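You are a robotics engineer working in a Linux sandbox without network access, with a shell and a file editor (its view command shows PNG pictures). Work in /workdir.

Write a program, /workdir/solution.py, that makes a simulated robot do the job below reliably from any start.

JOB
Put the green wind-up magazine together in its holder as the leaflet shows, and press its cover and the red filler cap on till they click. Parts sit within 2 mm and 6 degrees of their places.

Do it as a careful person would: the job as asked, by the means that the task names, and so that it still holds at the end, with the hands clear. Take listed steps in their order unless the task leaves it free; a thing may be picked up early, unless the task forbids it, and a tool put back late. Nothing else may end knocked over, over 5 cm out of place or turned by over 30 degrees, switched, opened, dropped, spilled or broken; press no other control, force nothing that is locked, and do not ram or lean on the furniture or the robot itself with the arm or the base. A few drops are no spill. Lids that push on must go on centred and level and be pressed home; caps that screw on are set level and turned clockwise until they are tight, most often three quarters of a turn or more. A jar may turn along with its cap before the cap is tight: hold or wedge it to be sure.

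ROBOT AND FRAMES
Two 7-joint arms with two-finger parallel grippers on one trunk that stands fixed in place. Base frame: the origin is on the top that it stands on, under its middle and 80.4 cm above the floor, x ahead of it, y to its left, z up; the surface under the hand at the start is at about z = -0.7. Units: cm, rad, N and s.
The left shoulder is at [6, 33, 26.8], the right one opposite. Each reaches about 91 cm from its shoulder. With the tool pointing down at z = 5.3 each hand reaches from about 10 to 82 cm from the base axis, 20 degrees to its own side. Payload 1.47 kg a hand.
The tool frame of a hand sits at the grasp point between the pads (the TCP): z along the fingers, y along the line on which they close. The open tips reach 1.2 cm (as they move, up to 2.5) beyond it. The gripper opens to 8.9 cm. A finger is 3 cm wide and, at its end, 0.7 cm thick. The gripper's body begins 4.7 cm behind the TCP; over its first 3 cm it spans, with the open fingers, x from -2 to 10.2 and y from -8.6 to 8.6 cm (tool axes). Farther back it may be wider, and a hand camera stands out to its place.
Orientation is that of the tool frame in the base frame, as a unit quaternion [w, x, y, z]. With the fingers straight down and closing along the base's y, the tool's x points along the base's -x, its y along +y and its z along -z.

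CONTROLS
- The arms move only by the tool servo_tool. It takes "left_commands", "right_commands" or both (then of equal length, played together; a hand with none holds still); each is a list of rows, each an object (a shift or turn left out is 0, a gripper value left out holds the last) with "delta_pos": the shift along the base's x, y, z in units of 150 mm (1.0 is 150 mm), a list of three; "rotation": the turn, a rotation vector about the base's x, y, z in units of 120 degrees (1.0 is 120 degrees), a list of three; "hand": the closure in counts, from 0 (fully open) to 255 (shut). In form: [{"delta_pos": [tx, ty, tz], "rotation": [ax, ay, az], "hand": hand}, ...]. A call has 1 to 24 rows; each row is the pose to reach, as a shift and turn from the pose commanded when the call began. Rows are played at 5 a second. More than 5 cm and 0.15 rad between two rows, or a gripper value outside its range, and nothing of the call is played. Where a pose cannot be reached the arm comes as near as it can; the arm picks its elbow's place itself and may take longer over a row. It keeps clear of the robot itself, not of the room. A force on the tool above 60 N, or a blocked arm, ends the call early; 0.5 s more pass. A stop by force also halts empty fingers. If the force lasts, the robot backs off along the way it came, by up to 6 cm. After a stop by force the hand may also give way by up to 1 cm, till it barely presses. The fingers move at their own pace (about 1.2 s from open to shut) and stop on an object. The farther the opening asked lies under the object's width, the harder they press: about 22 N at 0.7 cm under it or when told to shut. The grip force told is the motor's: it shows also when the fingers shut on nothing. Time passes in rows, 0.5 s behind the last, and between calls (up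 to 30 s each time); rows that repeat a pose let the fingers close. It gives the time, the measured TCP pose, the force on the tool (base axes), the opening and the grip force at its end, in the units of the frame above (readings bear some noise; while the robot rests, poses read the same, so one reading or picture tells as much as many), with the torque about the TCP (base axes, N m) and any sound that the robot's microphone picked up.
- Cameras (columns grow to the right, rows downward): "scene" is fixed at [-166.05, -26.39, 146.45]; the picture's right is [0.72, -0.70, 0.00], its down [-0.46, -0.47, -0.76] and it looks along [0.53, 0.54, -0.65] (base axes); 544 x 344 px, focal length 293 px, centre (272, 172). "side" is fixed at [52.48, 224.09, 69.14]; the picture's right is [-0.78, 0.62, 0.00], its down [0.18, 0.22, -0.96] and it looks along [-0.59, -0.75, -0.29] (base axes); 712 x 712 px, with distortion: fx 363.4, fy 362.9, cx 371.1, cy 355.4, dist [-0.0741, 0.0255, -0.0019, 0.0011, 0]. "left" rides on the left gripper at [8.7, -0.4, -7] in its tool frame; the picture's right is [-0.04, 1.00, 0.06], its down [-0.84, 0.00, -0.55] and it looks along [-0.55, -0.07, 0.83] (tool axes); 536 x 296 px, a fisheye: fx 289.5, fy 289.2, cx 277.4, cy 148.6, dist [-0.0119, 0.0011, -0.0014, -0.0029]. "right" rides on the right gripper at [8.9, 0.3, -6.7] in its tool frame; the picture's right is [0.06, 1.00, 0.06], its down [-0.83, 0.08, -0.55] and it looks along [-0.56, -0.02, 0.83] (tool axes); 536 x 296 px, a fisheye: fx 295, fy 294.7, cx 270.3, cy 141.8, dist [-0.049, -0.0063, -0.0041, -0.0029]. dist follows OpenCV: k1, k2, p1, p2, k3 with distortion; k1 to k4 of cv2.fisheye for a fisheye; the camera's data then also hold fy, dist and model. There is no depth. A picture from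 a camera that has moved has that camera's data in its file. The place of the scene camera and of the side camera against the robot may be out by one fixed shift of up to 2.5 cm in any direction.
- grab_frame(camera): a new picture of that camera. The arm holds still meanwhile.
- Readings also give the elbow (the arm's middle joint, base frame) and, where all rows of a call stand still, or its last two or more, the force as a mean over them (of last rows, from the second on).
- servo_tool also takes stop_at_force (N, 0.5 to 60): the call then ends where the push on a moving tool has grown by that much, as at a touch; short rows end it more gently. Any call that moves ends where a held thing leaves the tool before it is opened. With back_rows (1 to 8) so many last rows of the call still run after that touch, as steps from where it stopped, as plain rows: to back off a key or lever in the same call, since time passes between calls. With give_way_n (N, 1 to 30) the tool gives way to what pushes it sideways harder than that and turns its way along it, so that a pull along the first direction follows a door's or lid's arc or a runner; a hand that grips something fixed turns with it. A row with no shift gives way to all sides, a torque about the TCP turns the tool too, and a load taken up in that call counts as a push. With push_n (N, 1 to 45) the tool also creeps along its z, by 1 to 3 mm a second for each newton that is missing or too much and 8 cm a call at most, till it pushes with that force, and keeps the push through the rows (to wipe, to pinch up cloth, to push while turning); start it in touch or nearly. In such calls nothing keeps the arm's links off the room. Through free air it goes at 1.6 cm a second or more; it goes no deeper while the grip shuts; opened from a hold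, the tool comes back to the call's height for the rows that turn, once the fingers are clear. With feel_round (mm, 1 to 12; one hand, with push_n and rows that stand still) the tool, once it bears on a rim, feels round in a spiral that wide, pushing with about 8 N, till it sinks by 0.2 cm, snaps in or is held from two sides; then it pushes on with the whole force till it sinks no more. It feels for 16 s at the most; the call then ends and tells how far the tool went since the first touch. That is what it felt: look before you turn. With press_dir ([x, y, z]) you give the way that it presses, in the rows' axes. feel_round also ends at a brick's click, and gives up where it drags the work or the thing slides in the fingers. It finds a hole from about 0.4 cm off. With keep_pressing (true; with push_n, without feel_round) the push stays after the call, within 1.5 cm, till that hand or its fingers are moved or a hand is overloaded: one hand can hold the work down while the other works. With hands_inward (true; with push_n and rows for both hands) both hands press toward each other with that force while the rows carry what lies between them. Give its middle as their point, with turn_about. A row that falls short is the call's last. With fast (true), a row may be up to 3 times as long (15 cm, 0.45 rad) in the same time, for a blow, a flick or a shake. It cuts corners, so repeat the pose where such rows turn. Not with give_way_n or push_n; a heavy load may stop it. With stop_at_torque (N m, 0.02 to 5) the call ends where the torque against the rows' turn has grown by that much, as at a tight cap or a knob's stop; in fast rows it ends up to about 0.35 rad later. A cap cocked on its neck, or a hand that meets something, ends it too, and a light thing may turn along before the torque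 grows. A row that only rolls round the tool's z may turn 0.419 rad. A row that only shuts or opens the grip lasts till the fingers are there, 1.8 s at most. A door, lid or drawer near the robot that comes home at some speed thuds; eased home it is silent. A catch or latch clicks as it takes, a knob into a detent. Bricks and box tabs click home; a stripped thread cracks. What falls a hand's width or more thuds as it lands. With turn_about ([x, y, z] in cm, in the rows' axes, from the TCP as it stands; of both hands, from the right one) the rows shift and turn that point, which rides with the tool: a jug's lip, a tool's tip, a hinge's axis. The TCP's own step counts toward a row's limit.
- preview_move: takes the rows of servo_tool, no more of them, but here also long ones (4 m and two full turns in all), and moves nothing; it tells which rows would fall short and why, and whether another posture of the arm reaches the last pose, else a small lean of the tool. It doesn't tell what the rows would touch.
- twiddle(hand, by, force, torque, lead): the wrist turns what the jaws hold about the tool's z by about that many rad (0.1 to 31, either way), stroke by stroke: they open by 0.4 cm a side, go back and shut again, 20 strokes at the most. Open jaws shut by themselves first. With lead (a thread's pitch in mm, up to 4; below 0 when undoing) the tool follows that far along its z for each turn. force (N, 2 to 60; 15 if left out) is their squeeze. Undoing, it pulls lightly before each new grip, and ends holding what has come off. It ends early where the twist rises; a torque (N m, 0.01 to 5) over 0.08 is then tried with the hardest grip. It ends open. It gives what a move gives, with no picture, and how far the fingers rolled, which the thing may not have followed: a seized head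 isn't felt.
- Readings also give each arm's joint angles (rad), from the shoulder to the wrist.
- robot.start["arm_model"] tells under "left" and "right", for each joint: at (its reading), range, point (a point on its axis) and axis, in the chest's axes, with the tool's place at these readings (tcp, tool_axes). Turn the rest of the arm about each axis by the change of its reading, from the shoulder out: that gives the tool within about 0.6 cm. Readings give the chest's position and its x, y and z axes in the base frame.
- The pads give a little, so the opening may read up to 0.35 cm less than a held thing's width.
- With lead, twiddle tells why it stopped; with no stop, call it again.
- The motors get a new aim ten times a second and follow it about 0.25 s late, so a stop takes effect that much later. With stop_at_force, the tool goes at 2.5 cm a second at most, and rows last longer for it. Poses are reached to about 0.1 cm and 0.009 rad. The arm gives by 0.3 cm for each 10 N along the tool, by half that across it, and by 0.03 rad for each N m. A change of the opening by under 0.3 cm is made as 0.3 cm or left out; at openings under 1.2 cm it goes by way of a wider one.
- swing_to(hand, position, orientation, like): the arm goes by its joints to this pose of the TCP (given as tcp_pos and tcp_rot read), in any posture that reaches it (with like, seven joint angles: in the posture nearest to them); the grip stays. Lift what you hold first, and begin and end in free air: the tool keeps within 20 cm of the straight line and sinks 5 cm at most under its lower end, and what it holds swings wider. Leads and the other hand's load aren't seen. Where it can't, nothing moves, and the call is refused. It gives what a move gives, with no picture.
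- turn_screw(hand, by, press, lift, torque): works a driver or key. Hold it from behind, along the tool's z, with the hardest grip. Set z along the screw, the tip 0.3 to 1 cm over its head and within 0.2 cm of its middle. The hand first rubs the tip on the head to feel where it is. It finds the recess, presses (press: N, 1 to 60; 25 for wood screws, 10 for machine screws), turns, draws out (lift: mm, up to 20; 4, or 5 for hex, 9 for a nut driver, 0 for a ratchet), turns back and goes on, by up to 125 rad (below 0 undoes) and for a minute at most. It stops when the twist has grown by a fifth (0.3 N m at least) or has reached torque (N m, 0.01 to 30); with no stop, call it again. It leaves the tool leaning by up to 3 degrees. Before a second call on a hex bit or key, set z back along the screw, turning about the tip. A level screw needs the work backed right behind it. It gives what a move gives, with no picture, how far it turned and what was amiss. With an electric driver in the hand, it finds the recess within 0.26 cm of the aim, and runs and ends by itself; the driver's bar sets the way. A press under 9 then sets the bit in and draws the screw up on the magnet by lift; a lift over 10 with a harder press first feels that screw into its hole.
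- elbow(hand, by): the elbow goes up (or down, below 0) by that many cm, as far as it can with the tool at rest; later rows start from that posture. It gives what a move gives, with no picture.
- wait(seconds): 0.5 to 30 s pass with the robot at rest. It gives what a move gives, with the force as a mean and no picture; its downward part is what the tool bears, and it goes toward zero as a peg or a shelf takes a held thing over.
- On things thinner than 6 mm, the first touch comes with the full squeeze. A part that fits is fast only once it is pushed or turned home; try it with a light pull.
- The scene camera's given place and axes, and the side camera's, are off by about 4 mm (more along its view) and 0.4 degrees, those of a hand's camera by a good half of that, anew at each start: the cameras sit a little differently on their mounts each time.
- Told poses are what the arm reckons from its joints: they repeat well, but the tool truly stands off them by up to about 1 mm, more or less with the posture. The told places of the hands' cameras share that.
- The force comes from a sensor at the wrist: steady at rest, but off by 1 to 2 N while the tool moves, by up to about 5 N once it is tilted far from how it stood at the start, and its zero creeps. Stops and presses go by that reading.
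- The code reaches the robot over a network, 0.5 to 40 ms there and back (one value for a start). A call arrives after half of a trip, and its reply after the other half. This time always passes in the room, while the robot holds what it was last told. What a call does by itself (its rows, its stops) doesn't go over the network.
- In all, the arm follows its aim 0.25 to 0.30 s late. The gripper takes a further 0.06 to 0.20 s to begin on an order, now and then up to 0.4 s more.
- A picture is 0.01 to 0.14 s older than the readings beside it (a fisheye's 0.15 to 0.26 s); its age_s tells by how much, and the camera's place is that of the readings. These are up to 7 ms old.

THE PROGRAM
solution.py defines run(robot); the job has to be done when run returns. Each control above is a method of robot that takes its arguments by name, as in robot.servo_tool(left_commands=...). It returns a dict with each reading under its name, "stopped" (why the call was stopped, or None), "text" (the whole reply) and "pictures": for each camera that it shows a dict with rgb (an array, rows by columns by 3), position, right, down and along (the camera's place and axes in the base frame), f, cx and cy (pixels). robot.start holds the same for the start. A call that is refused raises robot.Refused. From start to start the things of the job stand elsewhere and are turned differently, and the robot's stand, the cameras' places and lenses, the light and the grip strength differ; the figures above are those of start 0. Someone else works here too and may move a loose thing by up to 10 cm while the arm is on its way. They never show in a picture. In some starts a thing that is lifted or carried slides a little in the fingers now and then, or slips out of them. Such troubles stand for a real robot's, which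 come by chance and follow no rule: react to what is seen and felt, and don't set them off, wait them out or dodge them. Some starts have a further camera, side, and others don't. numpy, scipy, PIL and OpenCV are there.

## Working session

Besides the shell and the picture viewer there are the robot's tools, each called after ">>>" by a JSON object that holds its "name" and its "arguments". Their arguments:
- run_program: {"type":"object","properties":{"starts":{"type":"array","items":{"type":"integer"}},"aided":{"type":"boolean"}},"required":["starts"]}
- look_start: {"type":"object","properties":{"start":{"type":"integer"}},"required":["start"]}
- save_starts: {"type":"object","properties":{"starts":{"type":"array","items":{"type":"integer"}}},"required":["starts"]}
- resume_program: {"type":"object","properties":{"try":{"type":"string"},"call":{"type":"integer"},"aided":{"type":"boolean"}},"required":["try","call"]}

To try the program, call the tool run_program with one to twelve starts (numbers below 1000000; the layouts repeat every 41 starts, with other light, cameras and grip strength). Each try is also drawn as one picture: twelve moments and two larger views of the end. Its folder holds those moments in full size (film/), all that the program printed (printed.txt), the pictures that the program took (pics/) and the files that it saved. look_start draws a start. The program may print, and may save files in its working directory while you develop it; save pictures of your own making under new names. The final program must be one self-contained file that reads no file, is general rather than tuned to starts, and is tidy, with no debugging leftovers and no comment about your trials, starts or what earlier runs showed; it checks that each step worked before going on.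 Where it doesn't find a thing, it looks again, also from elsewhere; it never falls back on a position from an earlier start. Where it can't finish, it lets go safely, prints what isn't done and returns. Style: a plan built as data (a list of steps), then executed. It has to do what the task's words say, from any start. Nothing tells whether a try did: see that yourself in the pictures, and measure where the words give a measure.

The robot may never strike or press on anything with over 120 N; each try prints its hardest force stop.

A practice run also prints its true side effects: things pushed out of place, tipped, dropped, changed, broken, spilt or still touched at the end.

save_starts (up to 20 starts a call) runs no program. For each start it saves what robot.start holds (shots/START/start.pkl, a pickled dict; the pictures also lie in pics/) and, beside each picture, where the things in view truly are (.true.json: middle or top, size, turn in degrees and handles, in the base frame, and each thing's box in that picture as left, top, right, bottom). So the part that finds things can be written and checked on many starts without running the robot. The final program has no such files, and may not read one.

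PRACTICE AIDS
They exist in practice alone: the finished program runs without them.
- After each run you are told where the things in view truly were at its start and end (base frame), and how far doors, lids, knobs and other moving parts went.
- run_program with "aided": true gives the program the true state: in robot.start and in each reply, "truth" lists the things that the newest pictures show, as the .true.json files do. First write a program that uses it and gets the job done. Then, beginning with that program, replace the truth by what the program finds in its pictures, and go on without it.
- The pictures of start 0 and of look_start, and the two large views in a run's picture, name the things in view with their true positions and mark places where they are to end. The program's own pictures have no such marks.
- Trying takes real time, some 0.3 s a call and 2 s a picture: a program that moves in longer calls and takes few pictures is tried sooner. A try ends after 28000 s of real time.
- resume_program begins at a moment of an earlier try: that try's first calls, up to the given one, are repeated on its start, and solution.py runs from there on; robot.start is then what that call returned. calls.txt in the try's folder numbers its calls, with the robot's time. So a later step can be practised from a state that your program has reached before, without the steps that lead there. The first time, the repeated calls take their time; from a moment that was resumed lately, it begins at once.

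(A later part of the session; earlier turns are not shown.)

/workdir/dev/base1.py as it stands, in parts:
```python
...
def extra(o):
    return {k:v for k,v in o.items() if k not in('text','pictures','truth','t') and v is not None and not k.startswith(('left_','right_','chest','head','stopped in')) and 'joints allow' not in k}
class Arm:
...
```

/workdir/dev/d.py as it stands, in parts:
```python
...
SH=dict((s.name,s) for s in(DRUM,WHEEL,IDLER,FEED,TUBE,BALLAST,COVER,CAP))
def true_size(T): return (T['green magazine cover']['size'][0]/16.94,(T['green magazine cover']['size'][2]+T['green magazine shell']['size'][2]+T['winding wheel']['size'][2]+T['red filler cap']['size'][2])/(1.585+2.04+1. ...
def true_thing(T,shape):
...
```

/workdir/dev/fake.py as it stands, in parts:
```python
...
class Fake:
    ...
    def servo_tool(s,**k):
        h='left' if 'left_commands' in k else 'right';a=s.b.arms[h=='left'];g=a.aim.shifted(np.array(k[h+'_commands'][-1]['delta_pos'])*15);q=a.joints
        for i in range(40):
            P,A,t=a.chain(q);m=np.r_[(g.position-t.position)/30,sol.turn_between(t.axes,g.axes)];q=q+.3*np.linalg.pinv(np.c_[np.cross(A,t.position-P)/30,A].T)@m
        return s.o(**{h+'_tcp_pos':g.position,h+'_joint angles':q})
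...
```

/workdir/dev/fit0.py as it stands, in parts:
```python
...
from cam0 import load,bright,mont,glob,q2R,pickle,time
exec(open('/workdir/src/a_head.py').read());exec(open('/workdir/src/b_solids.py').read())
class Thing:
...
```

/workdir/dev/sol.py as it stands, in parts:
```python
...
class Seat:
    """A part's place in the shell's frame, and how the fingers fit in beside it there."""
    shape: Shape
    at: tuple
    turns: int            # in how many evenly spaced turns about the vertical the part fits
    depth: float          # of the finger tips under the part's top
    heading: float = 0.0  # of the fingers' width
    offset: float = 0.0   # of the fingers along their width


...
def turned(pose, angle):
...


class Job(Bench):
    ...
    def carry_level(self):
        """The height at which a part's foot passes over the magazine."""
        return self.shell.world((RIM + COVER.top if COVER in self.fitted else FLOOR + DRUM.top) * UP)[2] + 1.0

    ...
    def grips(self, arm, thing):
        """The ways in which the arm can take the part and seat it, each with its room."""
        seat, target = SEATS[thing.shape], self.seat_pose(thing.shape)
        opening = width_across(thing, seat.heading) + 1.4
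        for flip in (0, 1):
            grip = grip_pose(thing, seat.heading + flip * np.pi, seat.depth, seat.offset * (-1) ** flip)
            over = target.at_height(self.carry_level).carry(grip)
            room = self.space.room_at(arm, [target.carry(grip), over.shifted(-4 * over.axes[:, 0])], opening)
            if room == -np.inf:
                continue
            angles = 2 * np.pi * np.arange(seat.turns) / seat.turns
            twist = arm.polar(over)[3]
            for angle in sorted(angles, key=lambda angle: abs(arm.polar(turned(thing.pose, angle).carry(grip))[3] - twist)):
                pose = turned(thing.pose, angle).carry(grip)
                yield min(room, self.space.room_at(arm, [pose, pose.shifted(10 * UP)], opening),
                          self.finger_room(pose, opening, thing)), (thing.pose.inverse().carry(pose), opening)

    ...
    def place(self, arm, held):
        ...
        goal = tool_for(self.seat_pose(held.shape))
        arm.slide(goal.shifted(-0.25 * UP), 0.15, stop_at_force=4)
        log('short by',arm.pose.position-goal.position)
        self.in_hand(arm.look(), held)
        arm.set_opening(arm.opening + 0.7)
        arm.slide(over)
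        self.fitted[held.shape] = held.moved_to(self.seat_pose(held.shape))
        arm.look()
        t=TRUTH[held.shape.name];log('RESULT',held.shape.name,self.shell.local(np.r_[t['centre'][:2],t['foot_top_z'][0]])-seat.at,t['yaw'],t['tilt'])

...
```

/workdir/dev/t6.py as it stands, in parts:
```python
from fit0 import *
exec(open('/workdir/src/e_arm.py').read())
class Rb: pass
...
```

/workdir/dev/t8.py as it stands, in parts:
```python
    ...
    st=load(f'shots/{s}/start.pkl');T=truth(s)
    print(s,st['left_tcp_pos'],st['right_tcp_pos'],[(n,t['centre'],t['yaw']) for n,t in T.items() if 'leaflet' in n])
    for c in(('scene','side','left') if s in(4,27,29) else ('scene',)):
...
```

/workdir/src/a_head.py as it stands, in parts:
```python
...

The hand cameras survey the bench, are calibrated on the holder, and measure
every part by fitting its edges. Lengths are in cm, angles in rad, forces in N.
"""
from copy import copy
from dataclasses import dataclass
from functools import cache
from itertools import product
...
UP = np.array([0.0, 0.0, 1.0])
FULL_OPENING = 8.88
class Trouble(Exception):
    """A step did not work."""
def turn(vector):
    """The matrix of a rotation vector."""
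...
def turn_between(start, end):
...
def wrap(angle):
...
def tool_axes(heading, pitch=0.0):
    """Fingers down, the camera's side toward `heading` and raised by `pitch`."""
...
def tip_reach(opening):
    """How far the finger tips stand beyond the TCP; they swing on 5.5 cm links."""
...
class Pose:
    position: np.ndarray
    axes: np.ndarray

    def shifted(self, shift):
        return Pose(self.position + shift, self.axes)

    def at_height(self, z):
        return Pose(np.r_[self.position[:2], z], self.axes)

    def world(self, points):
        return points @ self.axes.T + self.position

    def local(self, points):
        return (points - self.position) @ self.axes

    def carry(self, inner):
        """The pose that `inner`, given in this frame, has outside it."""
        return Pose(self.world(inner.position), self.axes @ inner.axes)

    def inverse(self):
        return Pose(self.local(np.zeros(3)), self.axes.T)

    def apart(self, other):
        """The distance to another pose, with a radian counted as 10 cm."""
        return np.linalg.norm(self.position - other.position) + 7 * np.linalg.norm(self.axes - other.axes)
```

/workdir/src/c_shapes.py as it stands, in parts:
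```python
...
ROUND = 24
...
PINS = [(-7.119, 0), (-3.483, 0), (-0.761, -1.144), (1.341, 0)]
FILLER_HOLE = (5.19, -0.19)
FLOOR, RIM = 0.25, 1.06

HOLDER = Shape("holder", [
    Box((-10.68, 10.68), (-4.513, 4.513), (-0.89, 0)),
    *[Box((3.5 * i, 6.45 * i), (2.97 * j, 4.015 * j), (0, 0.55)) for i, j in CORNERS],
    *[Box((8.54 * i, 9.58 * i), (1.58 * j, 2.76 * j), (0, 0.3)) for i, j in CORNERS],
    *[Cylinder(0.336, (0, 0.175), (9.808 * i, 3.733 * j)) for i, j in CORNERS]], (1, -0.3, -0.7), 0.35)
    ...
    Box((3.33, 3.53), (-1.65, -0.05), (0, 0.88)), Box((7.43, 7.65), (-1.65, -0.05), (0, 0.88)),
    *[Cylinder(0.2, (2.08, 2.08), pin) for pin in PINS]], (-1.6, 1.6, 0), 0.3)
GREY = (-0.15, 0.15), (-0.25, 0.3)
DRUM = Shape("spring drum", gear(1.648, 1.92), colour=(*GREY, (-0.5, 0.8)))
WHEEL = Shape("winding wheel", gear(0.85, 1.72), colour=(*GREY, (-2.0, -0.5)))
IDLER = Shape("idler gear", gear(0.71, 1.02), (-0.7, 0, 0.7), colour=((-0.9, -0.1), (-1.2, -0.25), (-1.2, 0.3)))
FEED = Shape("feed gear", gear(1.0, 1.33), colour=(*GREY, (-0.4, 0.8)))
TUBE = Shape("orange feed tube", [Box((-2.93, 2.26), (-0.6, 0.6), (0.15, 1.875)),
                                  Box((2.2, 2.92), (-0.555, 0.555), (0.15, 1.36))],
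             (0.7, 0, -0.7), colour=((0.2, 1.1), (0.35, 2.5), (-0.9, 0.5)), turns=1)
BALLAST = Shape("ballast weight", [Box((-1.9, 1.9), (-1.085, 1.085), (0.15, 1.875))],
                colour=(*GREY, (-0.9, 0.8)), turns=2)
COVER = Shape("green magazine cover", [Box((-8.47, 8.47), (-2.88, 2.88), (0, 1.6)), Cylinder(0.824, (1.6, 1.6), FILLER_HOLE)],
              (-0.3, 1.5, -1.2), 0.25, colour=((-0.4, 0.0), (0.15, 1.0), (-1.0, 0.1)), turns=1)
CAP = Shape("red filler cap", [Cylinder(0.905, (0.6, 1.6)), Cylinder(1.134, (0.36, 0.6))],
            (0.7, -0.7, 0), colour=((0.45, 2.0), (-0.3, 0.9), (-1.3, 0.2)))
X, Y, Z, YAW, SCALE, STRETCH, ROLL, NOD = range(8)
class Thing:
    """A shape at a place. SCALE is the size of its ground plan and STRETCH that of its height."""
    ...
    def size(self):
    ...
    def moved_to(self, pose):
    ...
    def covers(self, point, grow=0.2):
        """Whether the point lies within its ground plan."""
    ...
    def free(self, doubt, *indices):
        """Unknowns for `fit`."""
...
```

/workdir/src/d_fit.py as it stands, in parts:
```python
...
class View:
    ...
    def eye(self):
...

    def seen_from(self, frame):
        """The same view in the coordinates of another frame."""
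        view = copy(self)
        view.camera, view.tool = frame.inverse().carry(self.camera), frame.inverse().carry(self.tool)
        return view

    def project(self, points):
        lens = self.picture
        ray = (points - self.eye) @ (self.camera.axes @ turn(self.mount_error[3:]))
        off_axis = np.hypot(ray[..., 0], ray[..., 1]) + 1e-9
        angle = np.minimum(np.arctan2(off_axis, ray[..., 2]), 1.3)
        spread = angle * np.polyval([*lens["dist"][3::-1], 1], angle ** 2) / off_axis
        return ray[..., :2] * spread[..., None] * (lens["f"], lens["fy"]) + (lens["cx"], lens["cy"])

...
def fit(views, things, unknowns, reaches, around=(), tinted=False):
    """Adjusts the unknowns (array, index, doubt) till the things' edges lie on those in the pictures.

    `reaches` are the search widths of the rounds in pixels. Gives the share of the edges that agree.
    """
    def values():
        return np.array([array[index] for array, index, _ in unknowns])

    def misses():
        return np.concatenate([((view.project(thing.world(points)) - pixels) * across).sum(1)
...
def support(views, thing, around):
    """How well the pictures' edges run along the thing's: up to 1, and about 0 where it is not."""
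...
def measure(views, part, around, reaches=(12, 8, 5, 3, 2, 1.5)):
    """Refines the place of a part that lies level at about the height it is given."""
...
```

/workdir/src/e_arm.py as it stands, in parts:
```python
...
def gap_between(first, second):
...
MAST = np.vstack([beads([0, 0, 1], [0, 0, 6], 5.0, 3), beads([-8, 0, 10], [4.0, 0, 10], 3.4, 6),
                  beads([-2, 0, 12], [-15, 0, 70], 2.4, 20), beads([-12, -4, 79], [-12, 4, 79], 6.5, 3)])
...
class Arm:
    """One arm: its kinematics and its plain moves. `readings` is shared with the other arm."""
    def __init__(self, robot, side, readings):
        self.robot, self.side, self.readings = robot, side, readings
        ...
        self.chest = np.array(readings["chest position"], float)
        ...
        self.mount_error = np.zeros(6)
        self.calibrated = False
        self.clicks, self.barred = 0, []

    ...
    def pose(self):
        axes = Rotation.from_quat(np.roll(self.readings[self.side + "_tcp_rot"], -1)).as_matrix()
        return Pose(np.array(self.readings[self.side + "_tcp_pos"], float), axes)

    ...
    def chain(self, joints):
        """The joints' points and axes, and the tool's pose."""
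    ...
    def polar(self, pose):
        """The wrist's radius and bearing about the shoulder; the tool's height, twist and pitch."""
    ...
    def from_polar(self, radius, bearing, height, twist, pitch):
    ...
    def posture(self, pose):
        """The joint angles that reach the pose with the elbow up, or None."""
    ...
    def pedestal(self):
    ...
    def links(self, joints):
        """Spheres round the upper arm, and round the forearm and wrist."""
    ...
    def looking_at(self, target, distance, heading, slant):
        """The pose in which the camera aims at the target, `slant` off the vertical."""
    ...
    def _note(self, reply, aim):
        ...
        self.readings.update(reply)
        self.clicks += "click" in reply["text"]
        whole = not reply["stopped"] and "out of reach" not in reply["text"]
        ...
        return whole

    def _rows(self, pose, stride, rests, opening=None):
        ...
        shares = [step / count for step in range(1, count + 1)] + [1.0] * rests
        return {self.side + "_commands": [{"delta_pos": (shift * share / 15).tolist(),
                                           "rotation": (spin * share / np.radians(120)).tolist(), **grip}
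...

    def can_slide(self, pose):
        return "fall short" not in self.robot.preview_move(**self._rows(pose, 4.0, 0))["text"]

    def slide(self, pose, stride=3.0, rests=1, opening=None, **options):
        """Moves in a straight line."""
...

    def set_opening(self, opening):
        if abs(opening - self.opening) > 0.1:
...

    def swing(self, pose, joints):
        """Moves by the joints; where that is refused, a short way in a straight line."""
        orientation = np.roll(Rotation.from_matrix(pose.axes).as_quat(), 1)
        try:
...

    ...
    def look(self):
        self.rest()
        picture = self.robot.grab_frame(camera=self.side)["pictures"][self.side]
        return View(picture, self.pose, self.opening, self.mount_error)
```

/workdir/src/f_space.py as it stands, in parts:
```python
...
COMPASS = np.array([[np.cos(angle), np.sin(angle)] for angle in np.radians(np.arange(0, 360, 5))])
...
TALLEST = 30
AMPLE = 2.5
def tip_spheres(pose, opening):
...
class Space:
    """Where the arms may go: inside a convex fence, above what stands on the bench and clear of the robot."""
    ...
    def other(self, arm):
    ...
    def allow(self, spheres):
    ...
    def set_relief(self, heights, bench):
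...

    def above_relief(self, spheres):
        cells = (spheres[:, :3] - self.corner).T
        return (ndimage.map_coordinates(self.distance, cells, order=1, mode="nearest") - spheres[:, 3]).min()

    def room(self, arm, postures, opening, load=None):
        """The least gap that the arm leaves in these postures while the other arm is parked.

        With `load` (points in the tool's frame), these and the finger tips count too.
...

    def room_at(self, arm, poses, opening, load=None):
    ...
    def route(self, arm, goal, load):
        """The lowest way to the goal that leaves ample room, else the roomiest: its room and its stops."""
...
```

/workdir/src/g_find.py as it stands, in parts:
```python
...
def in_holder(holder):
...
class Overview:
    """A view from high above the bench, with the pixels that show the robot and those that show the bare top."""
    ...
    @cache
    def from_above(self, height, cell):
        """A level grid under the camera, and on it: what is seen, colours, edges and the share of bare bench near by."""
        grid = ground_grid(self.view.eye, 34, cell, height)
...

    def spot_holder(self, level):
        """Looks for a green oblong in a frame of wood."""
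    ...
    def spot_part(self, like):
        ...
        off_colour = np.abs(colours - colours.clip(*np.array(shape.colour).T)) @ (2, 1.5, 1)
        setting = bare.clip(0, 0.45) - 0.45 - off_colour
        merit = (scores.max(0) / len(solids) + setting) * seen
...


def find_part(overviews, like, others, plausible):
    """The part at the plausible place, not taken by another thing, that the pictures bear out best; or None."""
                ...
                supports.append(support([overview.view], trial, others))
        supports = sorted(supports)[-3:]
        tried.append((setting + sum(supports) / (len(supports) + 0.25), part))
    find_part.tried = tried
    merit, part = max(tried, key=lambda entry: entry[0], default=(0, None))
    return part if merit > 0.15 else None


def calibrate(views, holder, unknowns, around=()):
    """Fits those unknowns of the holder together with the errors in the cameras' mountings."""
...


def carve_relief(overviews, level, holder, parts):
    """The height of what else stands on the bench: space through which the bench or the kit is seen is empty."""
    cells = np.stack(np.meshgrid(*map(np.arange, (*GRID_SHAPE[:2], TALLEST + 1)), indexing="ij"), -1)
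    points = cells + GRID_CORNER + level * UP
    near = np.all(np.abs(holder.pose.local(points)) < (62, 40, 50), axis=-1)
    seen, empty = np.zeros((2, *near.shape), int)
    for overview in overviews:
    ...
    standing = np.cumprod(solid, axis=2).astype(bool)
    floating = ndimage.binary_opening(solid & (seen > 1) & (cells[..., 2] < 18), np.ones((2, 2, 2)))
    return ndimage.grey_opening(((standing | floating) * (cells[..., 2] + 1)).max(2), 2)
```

View /workdir/dev/c.png

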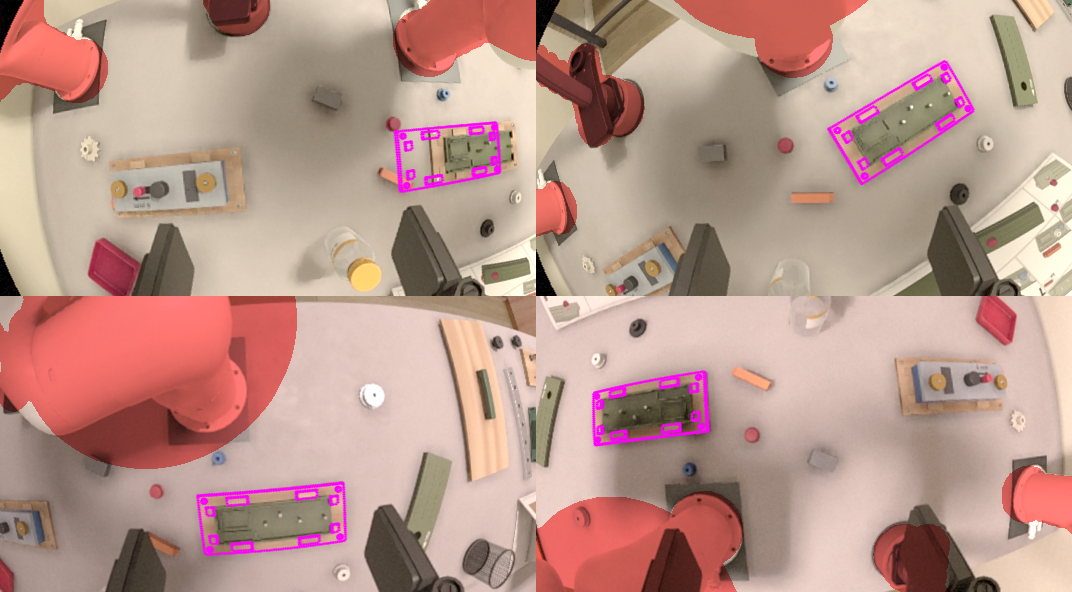

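```bash
cd /workdir && cp -r src dev/src_old && python - <<'P'
def sub(f,*pairs):
    s=open(f).read()
    for a,b in zip(pairs[::2],pairs[1::2]):
        assert a in s,(f,a);s=s.replace(a,b)
    open(f,'w').write(s)
open('dev/sub.py','w').write('''def sub(f,*pairs):
    f='/workdir/'+f;s=open(f).read()
    for a,b in zip(pairs[::2],pairs[1::2]):
        if isinstance(a,tuple): i=s.index(a[0]);j=s.index(a[1],i) if a[1] else len(s);s=s[:i]+b+s[j:]
        else: assert s.count(a)==1,(f,a,s.count(a));s=s.replace(a,b)
    open(f,'w').write(s)
''')
import sys;sys.path.insert(0,'dev')
from sub import sub
sub('src/d_fit.py',('    def seen_from','    def project'),'')
sub('src/a_head.py','from copy import copy\n','','''    def world(self, points):''','''    def turned(self, angle):
        """Turned about the vertical through its origin."""
        return Pose(self.position, turn(angle * UP) @ self.axes)

    def world(self, points):''')
sub('src/e_arm.py','        self.calibrated = False\n','',
'''self.clicks += "click" in reply["text"]''','''self.clicks += any(sound in str(reply.get("heard")) for sound in ("snap", "click"))''',
'''    def set_opening(''','''    def lower(self, goal, tolerance):
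        """Goes down through the goal till it touches; gives the height above the goal at which it ended."""
        for _ in range(2):
            self.slide(goal.shifted(-tolerance * UP), 0.15, stop_at_force=3.5)
            if self.pose.position[2] < goal.position[2] + tolerance:
                break
        return self.pose.position[2] - goal.position[2]

    def rise(self, height, stride=2.0):
        """Goes straight up, if the TCP is under that height."""
        if self.aim.position[2] < height - 0.1:
            self.slide(self.aim.at_height(height), stride)

    def set_opening(''')
sub('src/f_space.py',('    def above_relief','    def room('),'''    def above_relief(self, spheres):
        """The gap to the relief. As that overstates things, gaps under 1 cm only shrink toward 0."""
        cells = (spheres[:, :3] - self.corner).T
        gap = (ndimage.map_coordinates(self.distance, cells, order=1, mode="nearest") - spheres[:, 3]).min()
        return gap if gap > 1 else 2 / (3 - gap)

''')
sub('src/g_find.py','def carve_relief(overviews, level, holder, parts):','def carve_relief(overviews, level, holder, parts, posts):',
'''seen is empty."""
    cells''','''seen is empty.

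    The robot's own `posts`, and the ground near them that it hides from every view, are left out.
    """
    cells''',
'''    floating = nd''','''    from_post = np.abs(points[:, :, :1, :2] - posts).max(3).min(2)
    standing[(from_post < 22) & (seen[..., 0] == 0)] = False
    floating = nd''',
'''    return ndimage.grey_opening(((standing | floating) * (cells[..., 2] + 1)).max(2), 2)''',
'''    return ndimage.grey_opening(((standing | floating) * (cells[..., 2] + 1)).max(2) * (from_post > 9), 2)''',
'''    merit, part = max(tried, key=lambda entry: entry[0], default=(0, None))
    return part if merit > 0.15 else None''','''    merit, part = max(tried, key=lambda entry: entry[0], default=(0, None))
    return part if merit > 0.2 else None''',
'setting = bare.clip(0, 0.45) - 0.45 - off_colour','setting = bare.clip(0, 0.35) - 0.35 - off_colour',
'supports = sorted(supports)[-3:]','supports = sorted(supports)[len(supports) // 3:]')
P
cat > src/h_bench.py <<'P'
# ---------------------------------------------------------------- moving about and looking

NO_LOAD = np.zeros((0, 3))
SURVEY_HEIGHT = 46
ALL_ROUND = np.radians([0, 180, 25, -25, 155, -155, 55, -55, 125, -125, 90, -90])
# Corners of the zone round the holder that the arms may use: along the bench, and toward the wall behind it.
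WORK_ZONE = np.array([(side * x, y, 0) for side in (-1, 1) for x, y in ((64, -58), (66, 0), (55, 26), (20, 33))])
# The plainest last, when the places of the others are taken.
PARTS = (COVER, TUBE, CAP, IDLER, WHEEL, FEED, DRUM, BALLAST)


class Bench:
    """The two arms, of which one works while the other is parked, and what they know of the bench."""

    def __init__(self, robot):
        readings = dict(robot.start)
        self.arms = [Arm(robot, side, readings) for side in ("right", "left")]
        self.space = Space(self.arms)
        self.working = None
        self.holder = self.shell = None
        self.holder_for = {}  # the holder's state as each calibrated arm measures it
        self.overviews, self.surveys = [], 0
        self.loose, self.fitted = {}, {}

    @property
    def things(self):
        return [self.holder, self.shell, *self.loose.values(), *self.fitted.values()]

    @property
    def level(self):
        """The height of the bench top, on which the robot stands too."""
        return self.holder.world(HOLDER.solids[0].low)[2] if self.holder else -0.5

    def others(self, shape):
        return [thing for thing in self.things if thing.shape is not shape]

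    def travel(self, arm, goal, load=NO_LOAD, least=-1.0):
        """Takes the hand to the goal; False if there is no way with that much room."""
        if self.working not in (None, arm):
            idle = self.working
            if not self.travel(idle, idle.chain(idle.parking)[2]):
                return False
            self.working = None
        room, stops = self.space.route(arm, goal, load)
        if room < least:
            arm.barred.append(goal)
            return False
        self.working = arm
        return all(arm.swing(pose, joints) for pose, joints in stops)

    def park(self, arm, work):
        """Moves the arm high up, away from the place of work and as far to its own side as it may go."""
        side, places = np.sign(arm.shoulder[1]), []
        for radius, outward, twist in product((26, 33, 40), np.linspace(-0.6, 1.5, 8), (-2, 0, 2)):
            pose = arm.from_polar(radius, side * outward, 56, twist, 0)
            if self.space.room_at(arm, [pose], FULL_OPENING) >= AMPLE:
                merit = np.hypot(*(pose.position - work)[:2]) + 10 * outward - abs(twist - arm.polar(arm.aim)[3])
                places.append((merit, pose))
        for _, pose in sorted(places, key=lambda place: -place[0])[:12]:
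            if self.travel(arm, pose, least=0):
                break
        arm.parking, self.working = arm.joints, None

    def choose(self, offers):
        """Of `offers(arm)`, each (room, choice), the first with ample room or else the roomiest, with its arm.

        The working arm is preferred.
        """
        best = -np.inf, None, None
        for arm in sorted(self.arms, key=lambda arm: arm is not self.working):
            handicap = 0.2 * abs(best[0]) if best[1] else 0.0
            for room, choice in offers(arm):
                if min(room, AMPLE) > best[0] + handicap:
                    best, handicap = (room, arm, choice), 0.01
                if best[0] >= AMPLE:
                    return best
        return best

    def view(self, target, distances, slants, headings):
        """A picture of the target from the first of these places that leaves room, or None."""
        def offers(arm):
            for distance, slant, heading in product(distances, slants, headings):
                pose = arm.looking_at(target, distance, heading, slant)
                yield self.space.room_at(arm, [pose], FULL_OPENING, NO_LOAD), pose

        for _ in range(3):
            room, arm, pose = self.choose(offers)
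            if room < 1:
                break
            if self.travel(arm, pose):
                arm.set_opening(FULL_OPENING)
                return arm.look()
        return None

    def overview(self, spot, heading, distances=(SURVEY_HEIGHT,)):
        """Adds a picture from above the spot, if possible with the hand at that heading; None if out of reach."""
        view = self.view(np.r_[spot[:2], self.level], distances, (0, 0.25, 0.5), heading + ALL_ROUND)
        if view is None:
            return None
        spheres = [part for arm in self.arms for part in (arm.pedestal(), *arm.links(arm.joints))]
        self.overviews.append(Overview(view, np.vstack([MAST, *spheres])))
        return self.overviews[-1]

    def find_holder(self):
        """Searches the bench ahead, and trusts a sighting once a picture from right above bears it out."""
        ahead = np.array([24.0, 6.0, 0.0])
        for arm in self.arms:
            arm.rise(TALLEST + 8, 3.0)
            arm.parking = arm.joints
        self.park(self.arms[1], ahead)
        for offset in ((0, 0, 0), (0, 24, 0), (0, -18, 0), (12, 8, 0), (-8, 0, 0), (4, 42, 0)):
            spot = ahead + offset
            for _ in range(3):
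                overview = self.overview(spot, np.pi)
                holder = overview and overview.spot_holder(self.level)
                if not holder:
                    break
                if np.linalg.norm(holder.position - spot) < 9 and support([overview.view], holder, [in_holder(holder)]) > 0.3:
                    self.holder, self.shell = holder, in_holder(holder)
                    return
                spot = holder.position
        raise Trouble("the holder with the green shell was not found")

    def make_room(self):
        zone = WORK_ZONE * np.sign(self.holder.pose.axes[0, 1])
        self.space.allow(np.c_[self.holder.pose.world(zone), np.zeros(len(zone))])
        for arm in sorted(self.arms, key=lambda arm: arm is not self.working):
            self.park(arm, self.holder.position)

    def survey(self):
        """Finds the loose parts and what else stands round the holder. Each survey looks from other places."""
        first, aside = len(self.overviews), COMPASS[19 * self.surveys % len(COMPASS)] * 7 * bool(self.surveys)
        for spot in ((0, -12), (26, -8), (24, 13), (0, 13), (-26, 13), (-28, -8)):
            self.overview(self.holder.pose.world(np.r_[spot + aside, 0]), self.holder.state[YAW] + np.pi / 2 + self.surveys)
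        if not self.surveys:
            first = 0
            calibrate([overview.view for overview in self.overviews], self.holder,
                      self.holder.free(1, X, Y, Z) + self.holder.free(0.05, YAW, SCALE))
        self.surveys += 1
        self.loose = {}
        for shape in PARTS:
            if shape not in self.fitted:
                self.recognise(shape, self.overviews[first:], lambda at: np.all(abs(self.holder.pose.local(at)) < (45, 34, 9)))
        self.carve()

    def recognise(self, shape, overviews, plausible):
        part = find_part(overviews, Thing(shape, self.level * UP, 0.0, self.holder.size), self.others(shape), plausible)
        if part:
            self.loose[shape] = part
        return part

    def carve(self):
        posts = np.array([np.zeros(2), *[arm.shoulder[:2] for arm in self.arms]])
        self.space.set_relief(carve_relief(self.overviews, self.level, self.holder, self.loose.values(), posts), self.level)

    def locate(self, shape):
        """Finds the part afresh near its last known place, or by a new survey."""
        if shape not in self.loose:
            self.survey()
        if shape in self.loose:
            last = self.loose.pop(shape).position
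            heading = self.holder.state[YAW] + np.pi / 2 + len(self.overviews) % 2 * np.pi
            for quarter, distances in ((0, (30, 38, SURVEY_HEIGHT)), (np.pi / 2, (38, SURVEY_HEIGHT))):
                overview = self.overview(last, heading + quarter, distances)
                if overview and self.recognise(shape, [overview], lambda at: np.linalg.norm(at - last) < 15):
                    self.carve()
                    return self.orient(self.loose[shape], overview.view) if shape.turns == 1 else self.loose[shape]
        raise Trouble(f"the {shape.name} was not found")

    def orient(self, part, view):
        """Tells the part's two ends apart, with the help of a picture from its side."""
        side = self.view(part.position + UP, (19, 26, 34), (0.55, 0.3), part.state[YAW] + np.pi / 2 + ALL_ROUND)
        self.loose[part.shape] = right_way_round([view, side] if side else [view], part, self.others(part.shape))
        return self.loose[part.shape]

    def touch(self, arm, point, tolerance):
        """Lowers the shut fingers onto the point; gives how much higher than that they met something."""
        goal = Pose(point + tip_reach(0) * UP, tool_axes(np.arctan2(arm.aim.axes[1, 0], arm.aim.axes[0, 0])))
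        arm.slide(goal.at_height(arm.aim.position[2]))
        arm.set_opening(0)
        return arm.lower(goal, tolerance)

    def hover(self, arm, point):
        """Takes the hand, upright, to where its tips are 3 cm over the point."""
        poses = [Pose(point + (3 + tip_reach(0)) * UP, tool_axes(heading)) for heading in self.holder.state[YAW] + ALL_ROUND]
        poses.sort(key=arm.aim.apart)
        if not self.travel(arm, max(poses, key=lambda pose: min(AMPLE, self.space.room_at(arm, [pose], arm.opening)))):
            raise Trouble(f"the {arm.side} hand found no way to the holder")

    def calibration_views(self, arm):
        """Pictures of the holder from far and from near, in directions that differ as much as there is room for."""
        def roomy(distance, slants):
            poses = [arm.looking_at(self.holder.position, distance, heading, slant)
                     for heading, slant in product(np.radians(np.arange(0, 360, 20)), slants)]
            return [pose for pose in poses if self.space.room_at(arm, [pose], FULL_OPENING, NO_LOAD) >= 2]

        near = roomy(19, (-0.05, 0.55))
        chosen = near[:1]
        while len(chosen) < min(6, len(near)):
            chosen.append(max(near, key=lambda pose: min(
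                np.linalg.norm((pose.axes - other.axes) * [[1], [1], [2.5]]) for other in chosen)))
        chosen.sort(key=lambda pose: arm.polar(pose)[3])
        chosen[:0] = sorted(roomy(38, (0, 0.3)), key=lambda pose: arm.polar(pose)[3])[:1]
        arm.set_opening(FULL_OPENING)
        return [arm.look() for pose in chosen if self.travel(arm, pose, least=1.0)]

    def calibrate(self, arm):
        """Measures the holder, and the mounting of the arm's camera, by sight and by one touch."""
        if arm in self.holder_for:
            self.holder.state[:] = self.holder_for[arm]
            return
        views, around = self.calibration_views(arm), self.things[2:]
        holder = self.holder.moved_to(self.holder.pose)
        sizes = holder.free(0.05, SCALE, STRETCH) * (not self.holder_for)
        unknowns = holder.free(1, X, Y) + holder.free(0.05, YAW) + sizes
        if len(views) < 3 or calibrate(views, holder, unknowns + holder.free(1, Z), around) < 0.25:
            raise Trouble(f"the {arm.side} camera could not be calibrated on the holder")
        if sizes and support(views, in_holder(holder), around) < support(
                views, in_holder(holder.moved_to(holder.pose.turned(np.pi))), around):
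            holder.state[YAW] += np.pi
        highest = RIM + COVER.top if COVER in self.fitted else FLOOR + DRUM.top if self.fitted else PIN_TOP
        top = holder.world(np.r_[PINS[1], highest])
        self.hover(arm, top)
        higher = self.touch(arm, top, 0.7)
        arm.rise(top[2] + 6)
        if abs(higher) > 0.6:
            raise Trouble("the shell's pin was not felt where it was seen")
        holder.state[Z] += higher
        calibrate(views, holder, unknowns, around)
        holder.state[Z] += top[2] + higher - holder.world(highest * UP)[2]
        self.holder.state[:] = self.holder_for[arm] = holder.state
P
cat > src/i_job.py <<'P'
# ---------------------------------------------------------------- assembling

@dataclass
class Seat:
    """A part's place in the shell's frame, and how the fingers fit in beside it there."""
    at: tuple
    depth: float          # of the finger tips under the part's top
    heading: float = 0.0  # of the fingers' width
    offset: float = 0.0   # of the fingers along their width
    proud: float = 0.0    # how much higher it rests till it is pressed home


SEATS = {
    DRUM: Seat((*PINS[1], FLOOR), 0.75),
    WHEEL: Seat((*PINS[0], FLOOR), 1.1),
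    IDLER: Seat((*PINS[2], FLOOR), 0.75, -0.4, 0.55),
    FEED: Seat((*PINS[3], FLOOR), 0.75, 0.5),
    TUBE: Seat((5.95, 1.75, FLOOR), 0.9),
    BALLAST: Seat((5.48, -0.85, FLOOR), 0.75, np.pi / 2),
    COVER: Seat((0, 0, RIM), 1.25, proud=0.15),
    CAP: Seat((*FILLER_HOLE, RIM + COVER.top - 0.36), 0.85, proud=0.15)}
FINGER_PLAY = 1.4


@dataclass
class Move:
    """A part's move: the tool's pose in the part's frame, and the part's goal in the holder's."""
    arm: Arm
    part: Thing
    grip: Pose
    goal: Pose
    into_seat: bool

    @property
    def width(self):
        return width_across(self.part, self.grip.axes)


def width_across(part, axes):
    """The part's width between the fingers of a tool that has these axes in the part's frame."""
    body = part.shape.solids[0]
    return (body.high - body.low)[np.abs(axes[:2, 1]).argmax()] * part.state[SCALE]


def grip_pose(part, heading, depth, offset=0.0, pitch=0.0):
    """The tool's pose in the part's frame; `depth` is that of the tips' lowest corner."""
    axes, body = tool_axes(heading, pitch), part.shape.solids[0]
    middle = (body.low + body.high)[:2] / 2 * part.state[SCALE] + offset * axes[:2, 0]
    tips = np.r_[middle, (part.shape.top - depth) * part.state[STRETCH] + 1.5 * abs(np.sin(pitch))]
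    return Pose(tips - tip_reach(width_across(part, axes)) * axes[:, 2], axes)


class Job(Bench):
    """The steps of the assembly."""

    def __init__(self, robot):
        super().__init__(robot)
        self.carrying = None

    @property
    def carry_level(self):
        """The height at which a part's foot passes over the magazine."""
        return self.shell.world((RIM + COVER.top if COVER in self.fitted else FLOOR + DRUM.top) * UP)[2] + 1.2

    def seat_in_holder(self, shape):
        return Pose(SEATS[shape].at * self.holder.size[[0, 0, 1]], np.eye(3))

    def room_on_bench(self, arm, part, pose, grip):
        """The room that arm and fingers have to take or leave the part in that pose."""
        tool, opening = pose.carry(grip), width_across(part, grip.axes) + FINGER_PLAY
        room = self.space.room_at(arm, [tool, tool.shifted(9 * UP)], opening)
        if room == -np.inf:
            return room
        near = [other.spheres() for other in self.others(part.shape) if np.linalg.norm(other.position - pose.position) < 17]
        return min(room, 6 * gap_between(tip_spheres(tool, opening), np.vstack([*near, MAST, *map(Arm.pedestal, self.arms)])))

    def moves_into_seat(self, arm, part):
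        """The ways in which the arm can take the part and seat it, each with its room."""
        seat, goal = SEATS[part.shape], self.seat_in_holder(part.shape)
        for flip in (0, 1):
            grip = grip_pose(part, seat.heading + flip * np.pi, seat.depth, seat.offset * (-1) ** flip)
            tool = self.holder.pose.carry(goal).carry(grip)
            room = self.space.room_at(arm, [tool, tool.shifted(3 * UP)], width_across(part, grip.axes))
            if room == -np.inf:
                continue
            angles = 2 * np.pi * np.arange(part.shape.turns) / part.shape.turns
            alike = [part.moved_to(part.pose.turned(angle)) for angle in angles]
            for same in sorted(alike, key=lambda same: abs(arm.polar(same.pose.carry(grip))[3] - arm.polar(tool)[3])):
                yield min(room, self.room_on_bench(arm, part, same.pose, grip)), Move(arm, same, grip, goal, True)

    def any_grips(self, arm, part):
        """All grips on the part, leaning ones too, each with its room."""
        headings = {ROUND: 24, 2: 4, 1: 2 if part.shape is COVER else 4}[part.shape.turns]
        depth = part.shape.top - part.shape.solids[0].low[2] - 0.25
        for pitch, heading in product((0, 0.25, -0.2, 0.5, 0.75), 2 * np.pi * np.arange(headings) / headings):
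            grip = grip_pose(part, heading, depth, 0.9 * pitch, pitch)
            yield self.room_on_bench(arm, part, part.pose, grip), grip

    def free_places(self, part):
        """Poses on the bench near the holder in which the part has 2.5 cm to spare all round, the nearest first."""
        spots = [self.holder.pose.world(np.array([x, y, 0.0])) for x, y in product(range(-21, 22, 7), (-14, -10, 0, 10, 14))]
        others = np.vstack([MAST, *map(Arm.pedestal, self.arms), *[other.spheres() for other in self.others(part.shape)]])
        for spot in sorted(spots, key=lambda spot: np.linalg.norm(spot - part.position)):
            if any(other.covers(spot) for other in self.others(part.shape)):
                continue
            for angle in ALL_ROUND:
                there = part.moved_to(Pose(spot, self.holder.pose.axes).at_height(self.level).turned(angle))
                if gap_between(there.spheres(), others) > 2.5 and self.space.above_relief(there.spheres() + (0, 0, 3, 0)) > 3:
                    yield there

    def best_move(self, part):
        """Straight into the seat if there is room for that; else to a place from which there is."""
        room, _, move = self.choose(lambda arm: self.moves_into_seat(arm, part))
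        if room < 0.9:
            wanted, arm, grip = self.choose(lambda arm: self.any_grips(arm, part))
            wanted = min(wanted, 1.5)
            for there in self.free_places(part) if wanted > room + 0.3 else ():
                spare = min(wanted, self.room_on_bench(arm, part, there.pose, grip))
                if spare > room + 0.3:
                    spare = min(spare, self.choose(lambda arm: self.moves_into_seat(arm, there))[0])
                if spare > room + 0.3:
                    room, move = spare, Move(arm, part, grip, self.holder.pose.inverse().carry(there.pose), False)
                if room + 0.3 >= wanted:
                    break
        if room < -1:
            raise Trouble(f"no hand has room to take the {part.shape.name}")
        return move

    def calibrate_cameras(self):
        moves = [self.choose(lambda arm: self.moves_into_seat(arm, part)) for part in self.loose.values()]
        for arm in dict.fromkeys(arm for room, arm, _ in moves if room > 0):
            self.calibrate(arm)

    def check_hold(self):
        move = self.carrying
        if move.arm.opening < move.width - 0.5:
            self.carrying = None
            self.loose[move.part.shape] = move.part.moved_to(move.arm.pose.carry(move.grip.inverse()).at_height(self.level))
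            raise Trouble(f"the {move.part.shape.name} is not in the fingers")

    def pick(self, move):
        arm, part, around = move.arm, move.part, self.others(move.part.shape)
        if not self.travel(arm, part.pose.carry(move.grip).shifted(9 * UP)):
            raise Trouble(f"there is no way to the {part.shape.name}")
        arm.set_opening(move.width + FINGER_PLAY)
        views = []
        for height in (3.0, 2.0):
            views.append(arm.look())
            measure(views, part, around)
            if support(views[-1:], part, around) < 0.3:
                raise Trouble(f"the {part.shape.name} is not where it was seen")
            arm.slide(part.pose.carry(move.grip).shifted(height * UP))
        if arm.lower(part.pose.carry(move.grip), 0.0) > 0.3:
            raise Trouble(f"the fingers met something over the {part.shape.name}")
        arm.set_opening(0)
        if abs(arm.opening - move.width) > 0.35:
            arm.set_opening(move.width + FINGER_PLAY)
            raise Trouble(f"the fingers did not close on the {part.shape.name}")
        self.measure_grip(move)
        self.carrying = move
        arm.rise(self.carry_level + move.grip.position[2], 1.0)
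        self.check_hold()

    def measure_grip(self, move):
        """Notes how the part lies in the fingers, which have squared it and centred it between them."""
        view, part = move.arm.look(), move.part
        squared = view.tool.carry(move.grip.inverse())
        along = np.cross(view.tool.axes[:, 1], UP)
        position = squared.position + along * (along @ (part.position - squared.position))
        part.state[[X, Y, YAW]] = *position[:2], turn_between(np.eye(3), squared.axes)[2]
        fit([view], [part], part.free(0.02, X, Y), (3, 2, 1.5), self.others(part.shape))
        move.grip = part.pose.inverse().carry(view.tool)
        self.loose[part.shape] = part

    def carry(self, move, tool):
        arrived = self.travel(move.arm, tool, move.grip.local(move.part.pose.local(move.part.spheres()[:, :3])))
        self.check_hold()
        if not arrived:
            raise Trouble(f"there is no way to carry the {move.part.shape.name}")

    def let_go(self, move):
        """Opens the fingers and leaves the part where it is."""
        arm = move.arm
        self.loose[move.part.shape] = move.part.moved_to(arm.pose.carry(move.grip.inverse()))
        self.carrying = None
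        arm.set_opening(move.width + 0.55)
        arm.rise(self.carry_level + move.grip.position[2], 1.0)

    def put_down(self, move, pose):
        self.carry(move, pose.at_height(self.carry_level).carry(move.grip))
        move.arm.lower(pose.carry(move.grip), 0.3)
        self.check_hold()
        self.let_go(move)

    def sight_holder(self, view, around):
        """Corrects the holder's place for the arm's error in its present posture."""
        fit([view], [self.holder, self.shell], self.holder.free(0.1, X, Y) + self.holder.free(0.01, Z, YAW),
            (4, 3, 2, 1.5), around)

    def insert(self, move):
        arm, shape, seat = move.arm, move.part.shape, SEATS[move.part.shape]

        def over_seat():
            return self.holder.pose.carry(move.goal).at_height(self.carry_level).carry(move.grip)

        asides = ((-2, 7.5, 0), (-2, -7.5, 0), (0, 0, 0)) if shape is COVER else ((-4, 0, 0), (0, 0, 0))
        lookouts = [over_seat().shifted(over_seat().axes @ aside) for aside in asides]
        self.carry(move, max(lookouts, key=lambda pose: min(1.0, self.space.room_at(arm, [pose], arm.opening))))
        for _ in range(1 if shape is COVER else 2):
            view = arm.look()
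            self.sight_holder(view, [*self.others(shape), move.part.moved_to(view.tool.carry(move.grip.inverse()))])
            arm.slide(over_seat(), 1.0)
            self.check_hold()
        goal = self.holder.pose.carry(move.goal).carry(move.grip).shifted(seat.proud * UP)
        if arm.lower(goal, 0.3) > 0.3:
            self.check_hold()
            arm.slide(arm.aim, rests=3, push_n=10, feel_round=3)
        self.check_hold()
        if arm.pose.position[2] > goal.position[2] + 0.3:
            raise Trouble(f"the {shape.name} did not go in")
        self.let_go(move)

    def check_seated(self, arm, shape):
        """Feels the height of the part's top, and sees where it lies."""
        seated = Thing(shape, self.shell.world(np.array(SEATS[shape].at)), self.holder.state[YAW], self.holder.size)
        higher = self.touch(arm, seated.world(shape.top * UP) + SEATS[shape].proud * UP, 0.3)
        arm.rise(arm.aim.position[2] + 5)
        arm.set_opening(FULL_OPENING)
        view, part = arm.look(), seated.moved_to(seated.pose.shifted((higher + SEATS[shape].proud) * UP))
        self.loose[shape] = part
        self.sight_holder(view, self.things)
        measure([view], part, self.things, (5, 3, 2, 1.5))
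        off = np.hypot(*(self.shell.local(part.position) - SEATS[shape].at)[:2])
        if abs(higher) > 0.2 or off > 0.2 or support([view], part, self.things) < 0.2:
            raise Trouble(f"the {shape.name} does not sit in its place")
        del self.loose[shape]
        self.fitted[shape] = seated

    def seat(self, shape):
        """Takes the part to its seat, by way of a handier place if need be."""
        for _ in range(3):
            move = self.best_move(self.locate(shape))
            if move.into_seat or move.arm in self.holder_for:
                self.calibrate(move.arm)
            move.part.state[Z] = self.level
            self.pick(move)
            if move.into_seat:
                self.insert(move)
                self.check_seated(move.arm, shape)
                return
            self.put_down(move, self.holder.pose.carry(move.goal))
        raise Trouble(f"the {shape.name} could not be brought within reach of its seat")

    def press_home(self, shape):
        """Presses on the middle of the part till it clicks."""
        arm, top = self.working, self.fitted[shape].world(shape.top * UP)
        clicks = arm.clicks
        self.hover(arm, top)
        self.touch(arm, top + SEATS[shape].proud * UP, 0.3)
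        arm.slide(arm.aim, rests=12, push_n=44)
        arm.rise(top[2] + tip_reach(0) + 1)
        higher = self.touch(arm, top, 0.3)
        arm.rise(top[2] + 6)
        if arm.clicks == clicks or higher > 0.2:
            raise Trouble(f"the {shape.name} did not click home")

    def recover(self):
        """Sets down what is held where it came from, and lifts the hand off the work."""
        move = self.carrying
        if move:
            try:
                move.arm.rise(self.carry_level + move.grip.position[2], 0.5)
                self.put_down(move, move.part.pose)
            except Trouble as trouble:
                print(f"Setting it down: {trouble}.")
        if self.carrying:
            move.arm.lower(move.arm.aim.at_height(self.level + move.grip.position[2]), 0.3)
            self.let_go(move)
        if self.working:
            self.working.rise(self.level + 11)

    def withdraw(self):
        if self.working:
            self.travel(self.working, self.working.chain(self.working.parking)[2], least=0.5)


# ---------------------------------------------------------------- the plan

@dataclass
class Step:
    what: str
    action: callable
    arguments: tuple = ()
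    tries: int = 2


PLAN = [
    Step("find the holder", Job.find_holder),
    Step("park the arms", Job.make_room),
    Step("survey the bench", Job.survey),
    Step("calibrate the cameras", Job.calibrate_cameras, tries=3),
    *[Step(f"seat the {shape.name}", Job.seat, (shape,), 10) for shape in (DRUM, WHEEL, IDLER, FEED, TUBE, BALLAST)],
    Step("lay the cover on", Job.seat, (COVER,), 10),
    Step("press the cover till it clicks", Job.press_home, (COVER,), 3),
    Step("set the filler cap in", Job.seat, (CAP,), 10),
    Step("press the filler cap till it clicks", Job.press_home, (CAP,), 3),
]


def carry_out(job, step, robot):
    for _ in range(step.tries):
        try:
            step.action(job, *step.arguments)
            return True
        except (Trouble, robot.Refused) as trouble:
            print(f"Trying to {step.what}: {trouble}.")
            job.recover()
    return False


def run(robot):
    job, left = Job(robot), list(PLAN)
    while left and carry_out(job, left[0], robot):
        left.pop(0)
    job.withdraw()
    print("Not done: " + "; ".join(step.what for step in left) + "." if left else "The magazine is assembled.")
P
python - <<'P'
import sys;sys.path.insert(0,'/workdir/dev')
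from sub import sub
sub('src/c_shapes.py','FLOOR, RIM = 0.25, 1.06','FLOOR, RIM, PIN_TOP = 0.25, 1.06, 2.08','(2.08, 2.08)','(PIN_TOP, PIN_TOP)')
sub('src/g_find.py','def calibrate(views','''def right_way_round(views, part, around):
    """The part as it is or turned end for end, whichever the pictures bear out better."""
    def merit(trial):
        total = 0.0
        for view in views:
            measure([view], trial, around)
            total += support([view], trial, around)
        return total

    return max((part.moved_to(part.pose.turned(angle)) for angle in (0, np.pi)), key=merit)


def calibrate(views''')
sub('src/g_find.py','''    @cache
    def from_above''','''    @lru_cache(32)
    def from_above''')
sub('src/a_head.py','import cache','import lru_cache')
P
cat > dev/h_log.py <<'P'
import pickle,time,traceback,sys
np.set_printoptions(precision=3,suppress=True,linewidth=200)
TRUTH={};TAG=['first'];COUNT=[0];LOG=open('log.txt','w');J=[None];SPY=[None]
def log(*a): print(*a,file=LOG,flush=True)
def note_truth(o):
    for x in o.get('truth') or []: TRUTH[x['name']]=x
class Spy:
    def __init__(s,r): s.r=r;s.start=r.start;s.Refused=r.Refused;note_truth(r.start);s.n=0;s.last=r.start;SPY[0]=s
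    def __getattr__(s,name):
        def call(**k):
            try: o=getattr(s.r,name)(**k)
            except s.r.Refused as e: log('REFUSED',name,e);raise
            s.n+=1;note_truth(o)
            if 'left_tcp_pos' in o: s.last=o
            ex={a:v for a,v in o.items() if a not in('text','pictures','truth','t') and v is not None and not a.startswith(('left_','right_','chest','head')) and 'joints allow' not in a}
            h=k.get('hand') or k.get('camera') or('left' if 'left_commands' in k else 'right')
            if name=='grab_frame':
                COUNT[0]+=1;L=s.last;log(f'  #{s.n} pic {COUNT[0]:03d}_{TAG[0]}');j=J[0]
                pickle.dump(dict(pic=o['pictures'][h],hand=h,T=dict(TRUTH),read={a:v for a,v in L.items() if a.startswith(('left_','right_','chest'))},me={a.side:a.mount_error.copy() for a in j.arms},
                  things={t.shape.name:t.state.copy() for t in j.things if t},grip=j.carrying and (j.carrying.part.shape.name,j.carrying.grip.position,j.carrying.grip.axes)),open(f'{COUNT[0]:03d}_{TAG[0]}.pkl','wb'))
                m=j.carrying
                if m and m.part.shape.name in TRUTH: log(' inhand',terr(m.part.moved_to(m.arm.pose.carry(m.grip.inverse())),m.arm.pose.axes))
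            elif name=='preview_move': log(f'  #{s.n} preview',ex)
            elif name!='wait' or ex: log(f'  #{s.n} t{o["t"]} {name[:5]} {h[0]}',o[h+'_tcp_pos'],'F',o[h+'_contact_force'],'w',o[h+'_opening'],o[h+'_grip_force'],{a:v for a,v in k.items() if a not in('hand','position','orientation','like','seconds') and 'commands' not in a} or '',ex or '')
            return o
        return call
def terr(p,axes=np.eye(3)):
    t=TRUTH.get('green magazine shell' if p.shape is HOLDER else p.shape.name)
    if not t: return ''
    e=(np.r_[t['centre'][:2],t['foot_top_z'][0]]-p.position)@axes
    return 'true-%.2f,%.2f,%.2f'.replace('-',' ')%tuple(e)+(' yaw %.0f'%np.degrees(wrap((np.radians(t['yaw'])-p.state[YAW])*(p.shape.turns%23))/(p.shape.turns%23)) if p.shape.turns<ROUND or p.shape is HOLDER else '')+(' TILT %s'%t['tilt'] if t['tilt'] else '')
def wrapm(c,n,after,before=None):
    f=getattr(c,n) if c else globals()[n]
    def g(*a,**k):
        t=time.process_time();b=before and before(*a);r=f(*a,**k);m=after(r,b,*a)
        if m is not None: log(n,m,'(%.1fs)'%(time.process_time()-t))
        return r
    setattr(c,n,g) if c else globals().__setitem__(n,g)
wrapm(Space,'route',lambda r,b,s,arm,goal,load:'%s %s room %.1f n%d'%(arm.side,goal.position.round(),r[0],len(r[1])) if r[0]<2 else None)
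wrapm(None,'find_part',lambda r,b,O,like,*a:f"{like.shape.name} {np.sort([m for m,_ in find_part.tried])[::-1][:3].round(2)} {terr(r) if r else 'NONE'}")
wrapm(None,'support',lambda r,b,V,t,a:'%s %s %.2f %s'%(sys._getframe(2).f_code.co_name,t.shape.name,r,terr(t)) if sys._getframe(2).f_code.co_name!='find_part' else None)
wrapm(None,'calibrate',lambda r,b,V,h,*a:f'{len(V)} views {r:.2f} {h.state[:6]} {terr(h)} me {V[-1].mount_error}')
wrapm(Job,'best_move',lambda m,b,s,p:'%s %s seat=%s room %.1f pitch %.2f'%(p.shape.name,m.arm.side,m.into_seat,s.room_on_bench(m.arm,m.part,m.part.pose,m.grip),m.grip.axes[2,0]))
wrapm(Job,'measure_grip',lambda r,b,s,m:f'{m.grip.inverse().position-b} w {m.arm.opening-m.width:.2f}',lambda s,m:m.grip.inverse().position)
wrapm(Job,'sight_holder',lambda r,b,s,*a:f'{(s.holder.state-b)[:4]}',lambda s,*a:s.holder.state.copy())
wrapm(Arm,'lower',lambda r,b,s,g,t:'%s %.2f xy %s'%(sys._getframe(2).f_code.co_name,r,(s.pose.position-g.position)[:2]))
_carry_out=carry_out
def carry_out(job,step,robot):
    J[0]=job;w=step.what.split();TAG[0]={'find':'first','survey':'over','calibrate':'cal'}.get(w[0]) or (step.arguments[0].name.replace(' gear','').split()[-1] if step.arguments else w[0])
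    log('=====',step.what,'#%d'%SPY[0].n);r=_carry_out(job,step,robot)
    if step.arguments and step.arguments[0] in job.fitted: log('RESULT',terr(job.fitted[step.arguments[0]],job.holder.pose.axes))
    return r
_run=run
def run(robot):
    try: _run(Spy(robot))
    except Exception: log(traceback.format_exc());raise
    log('END calls',SPY[0].n,'t',SPY[0].last['t'],'cpu %.0f'%time.process_time())
_print=print
def print(*a,**k):
    _print(*a,**k)
    if not k: log('PRINT',*a)
P
dev/build.sh dev/h_log.py
```

```text
1513 solution.py
```

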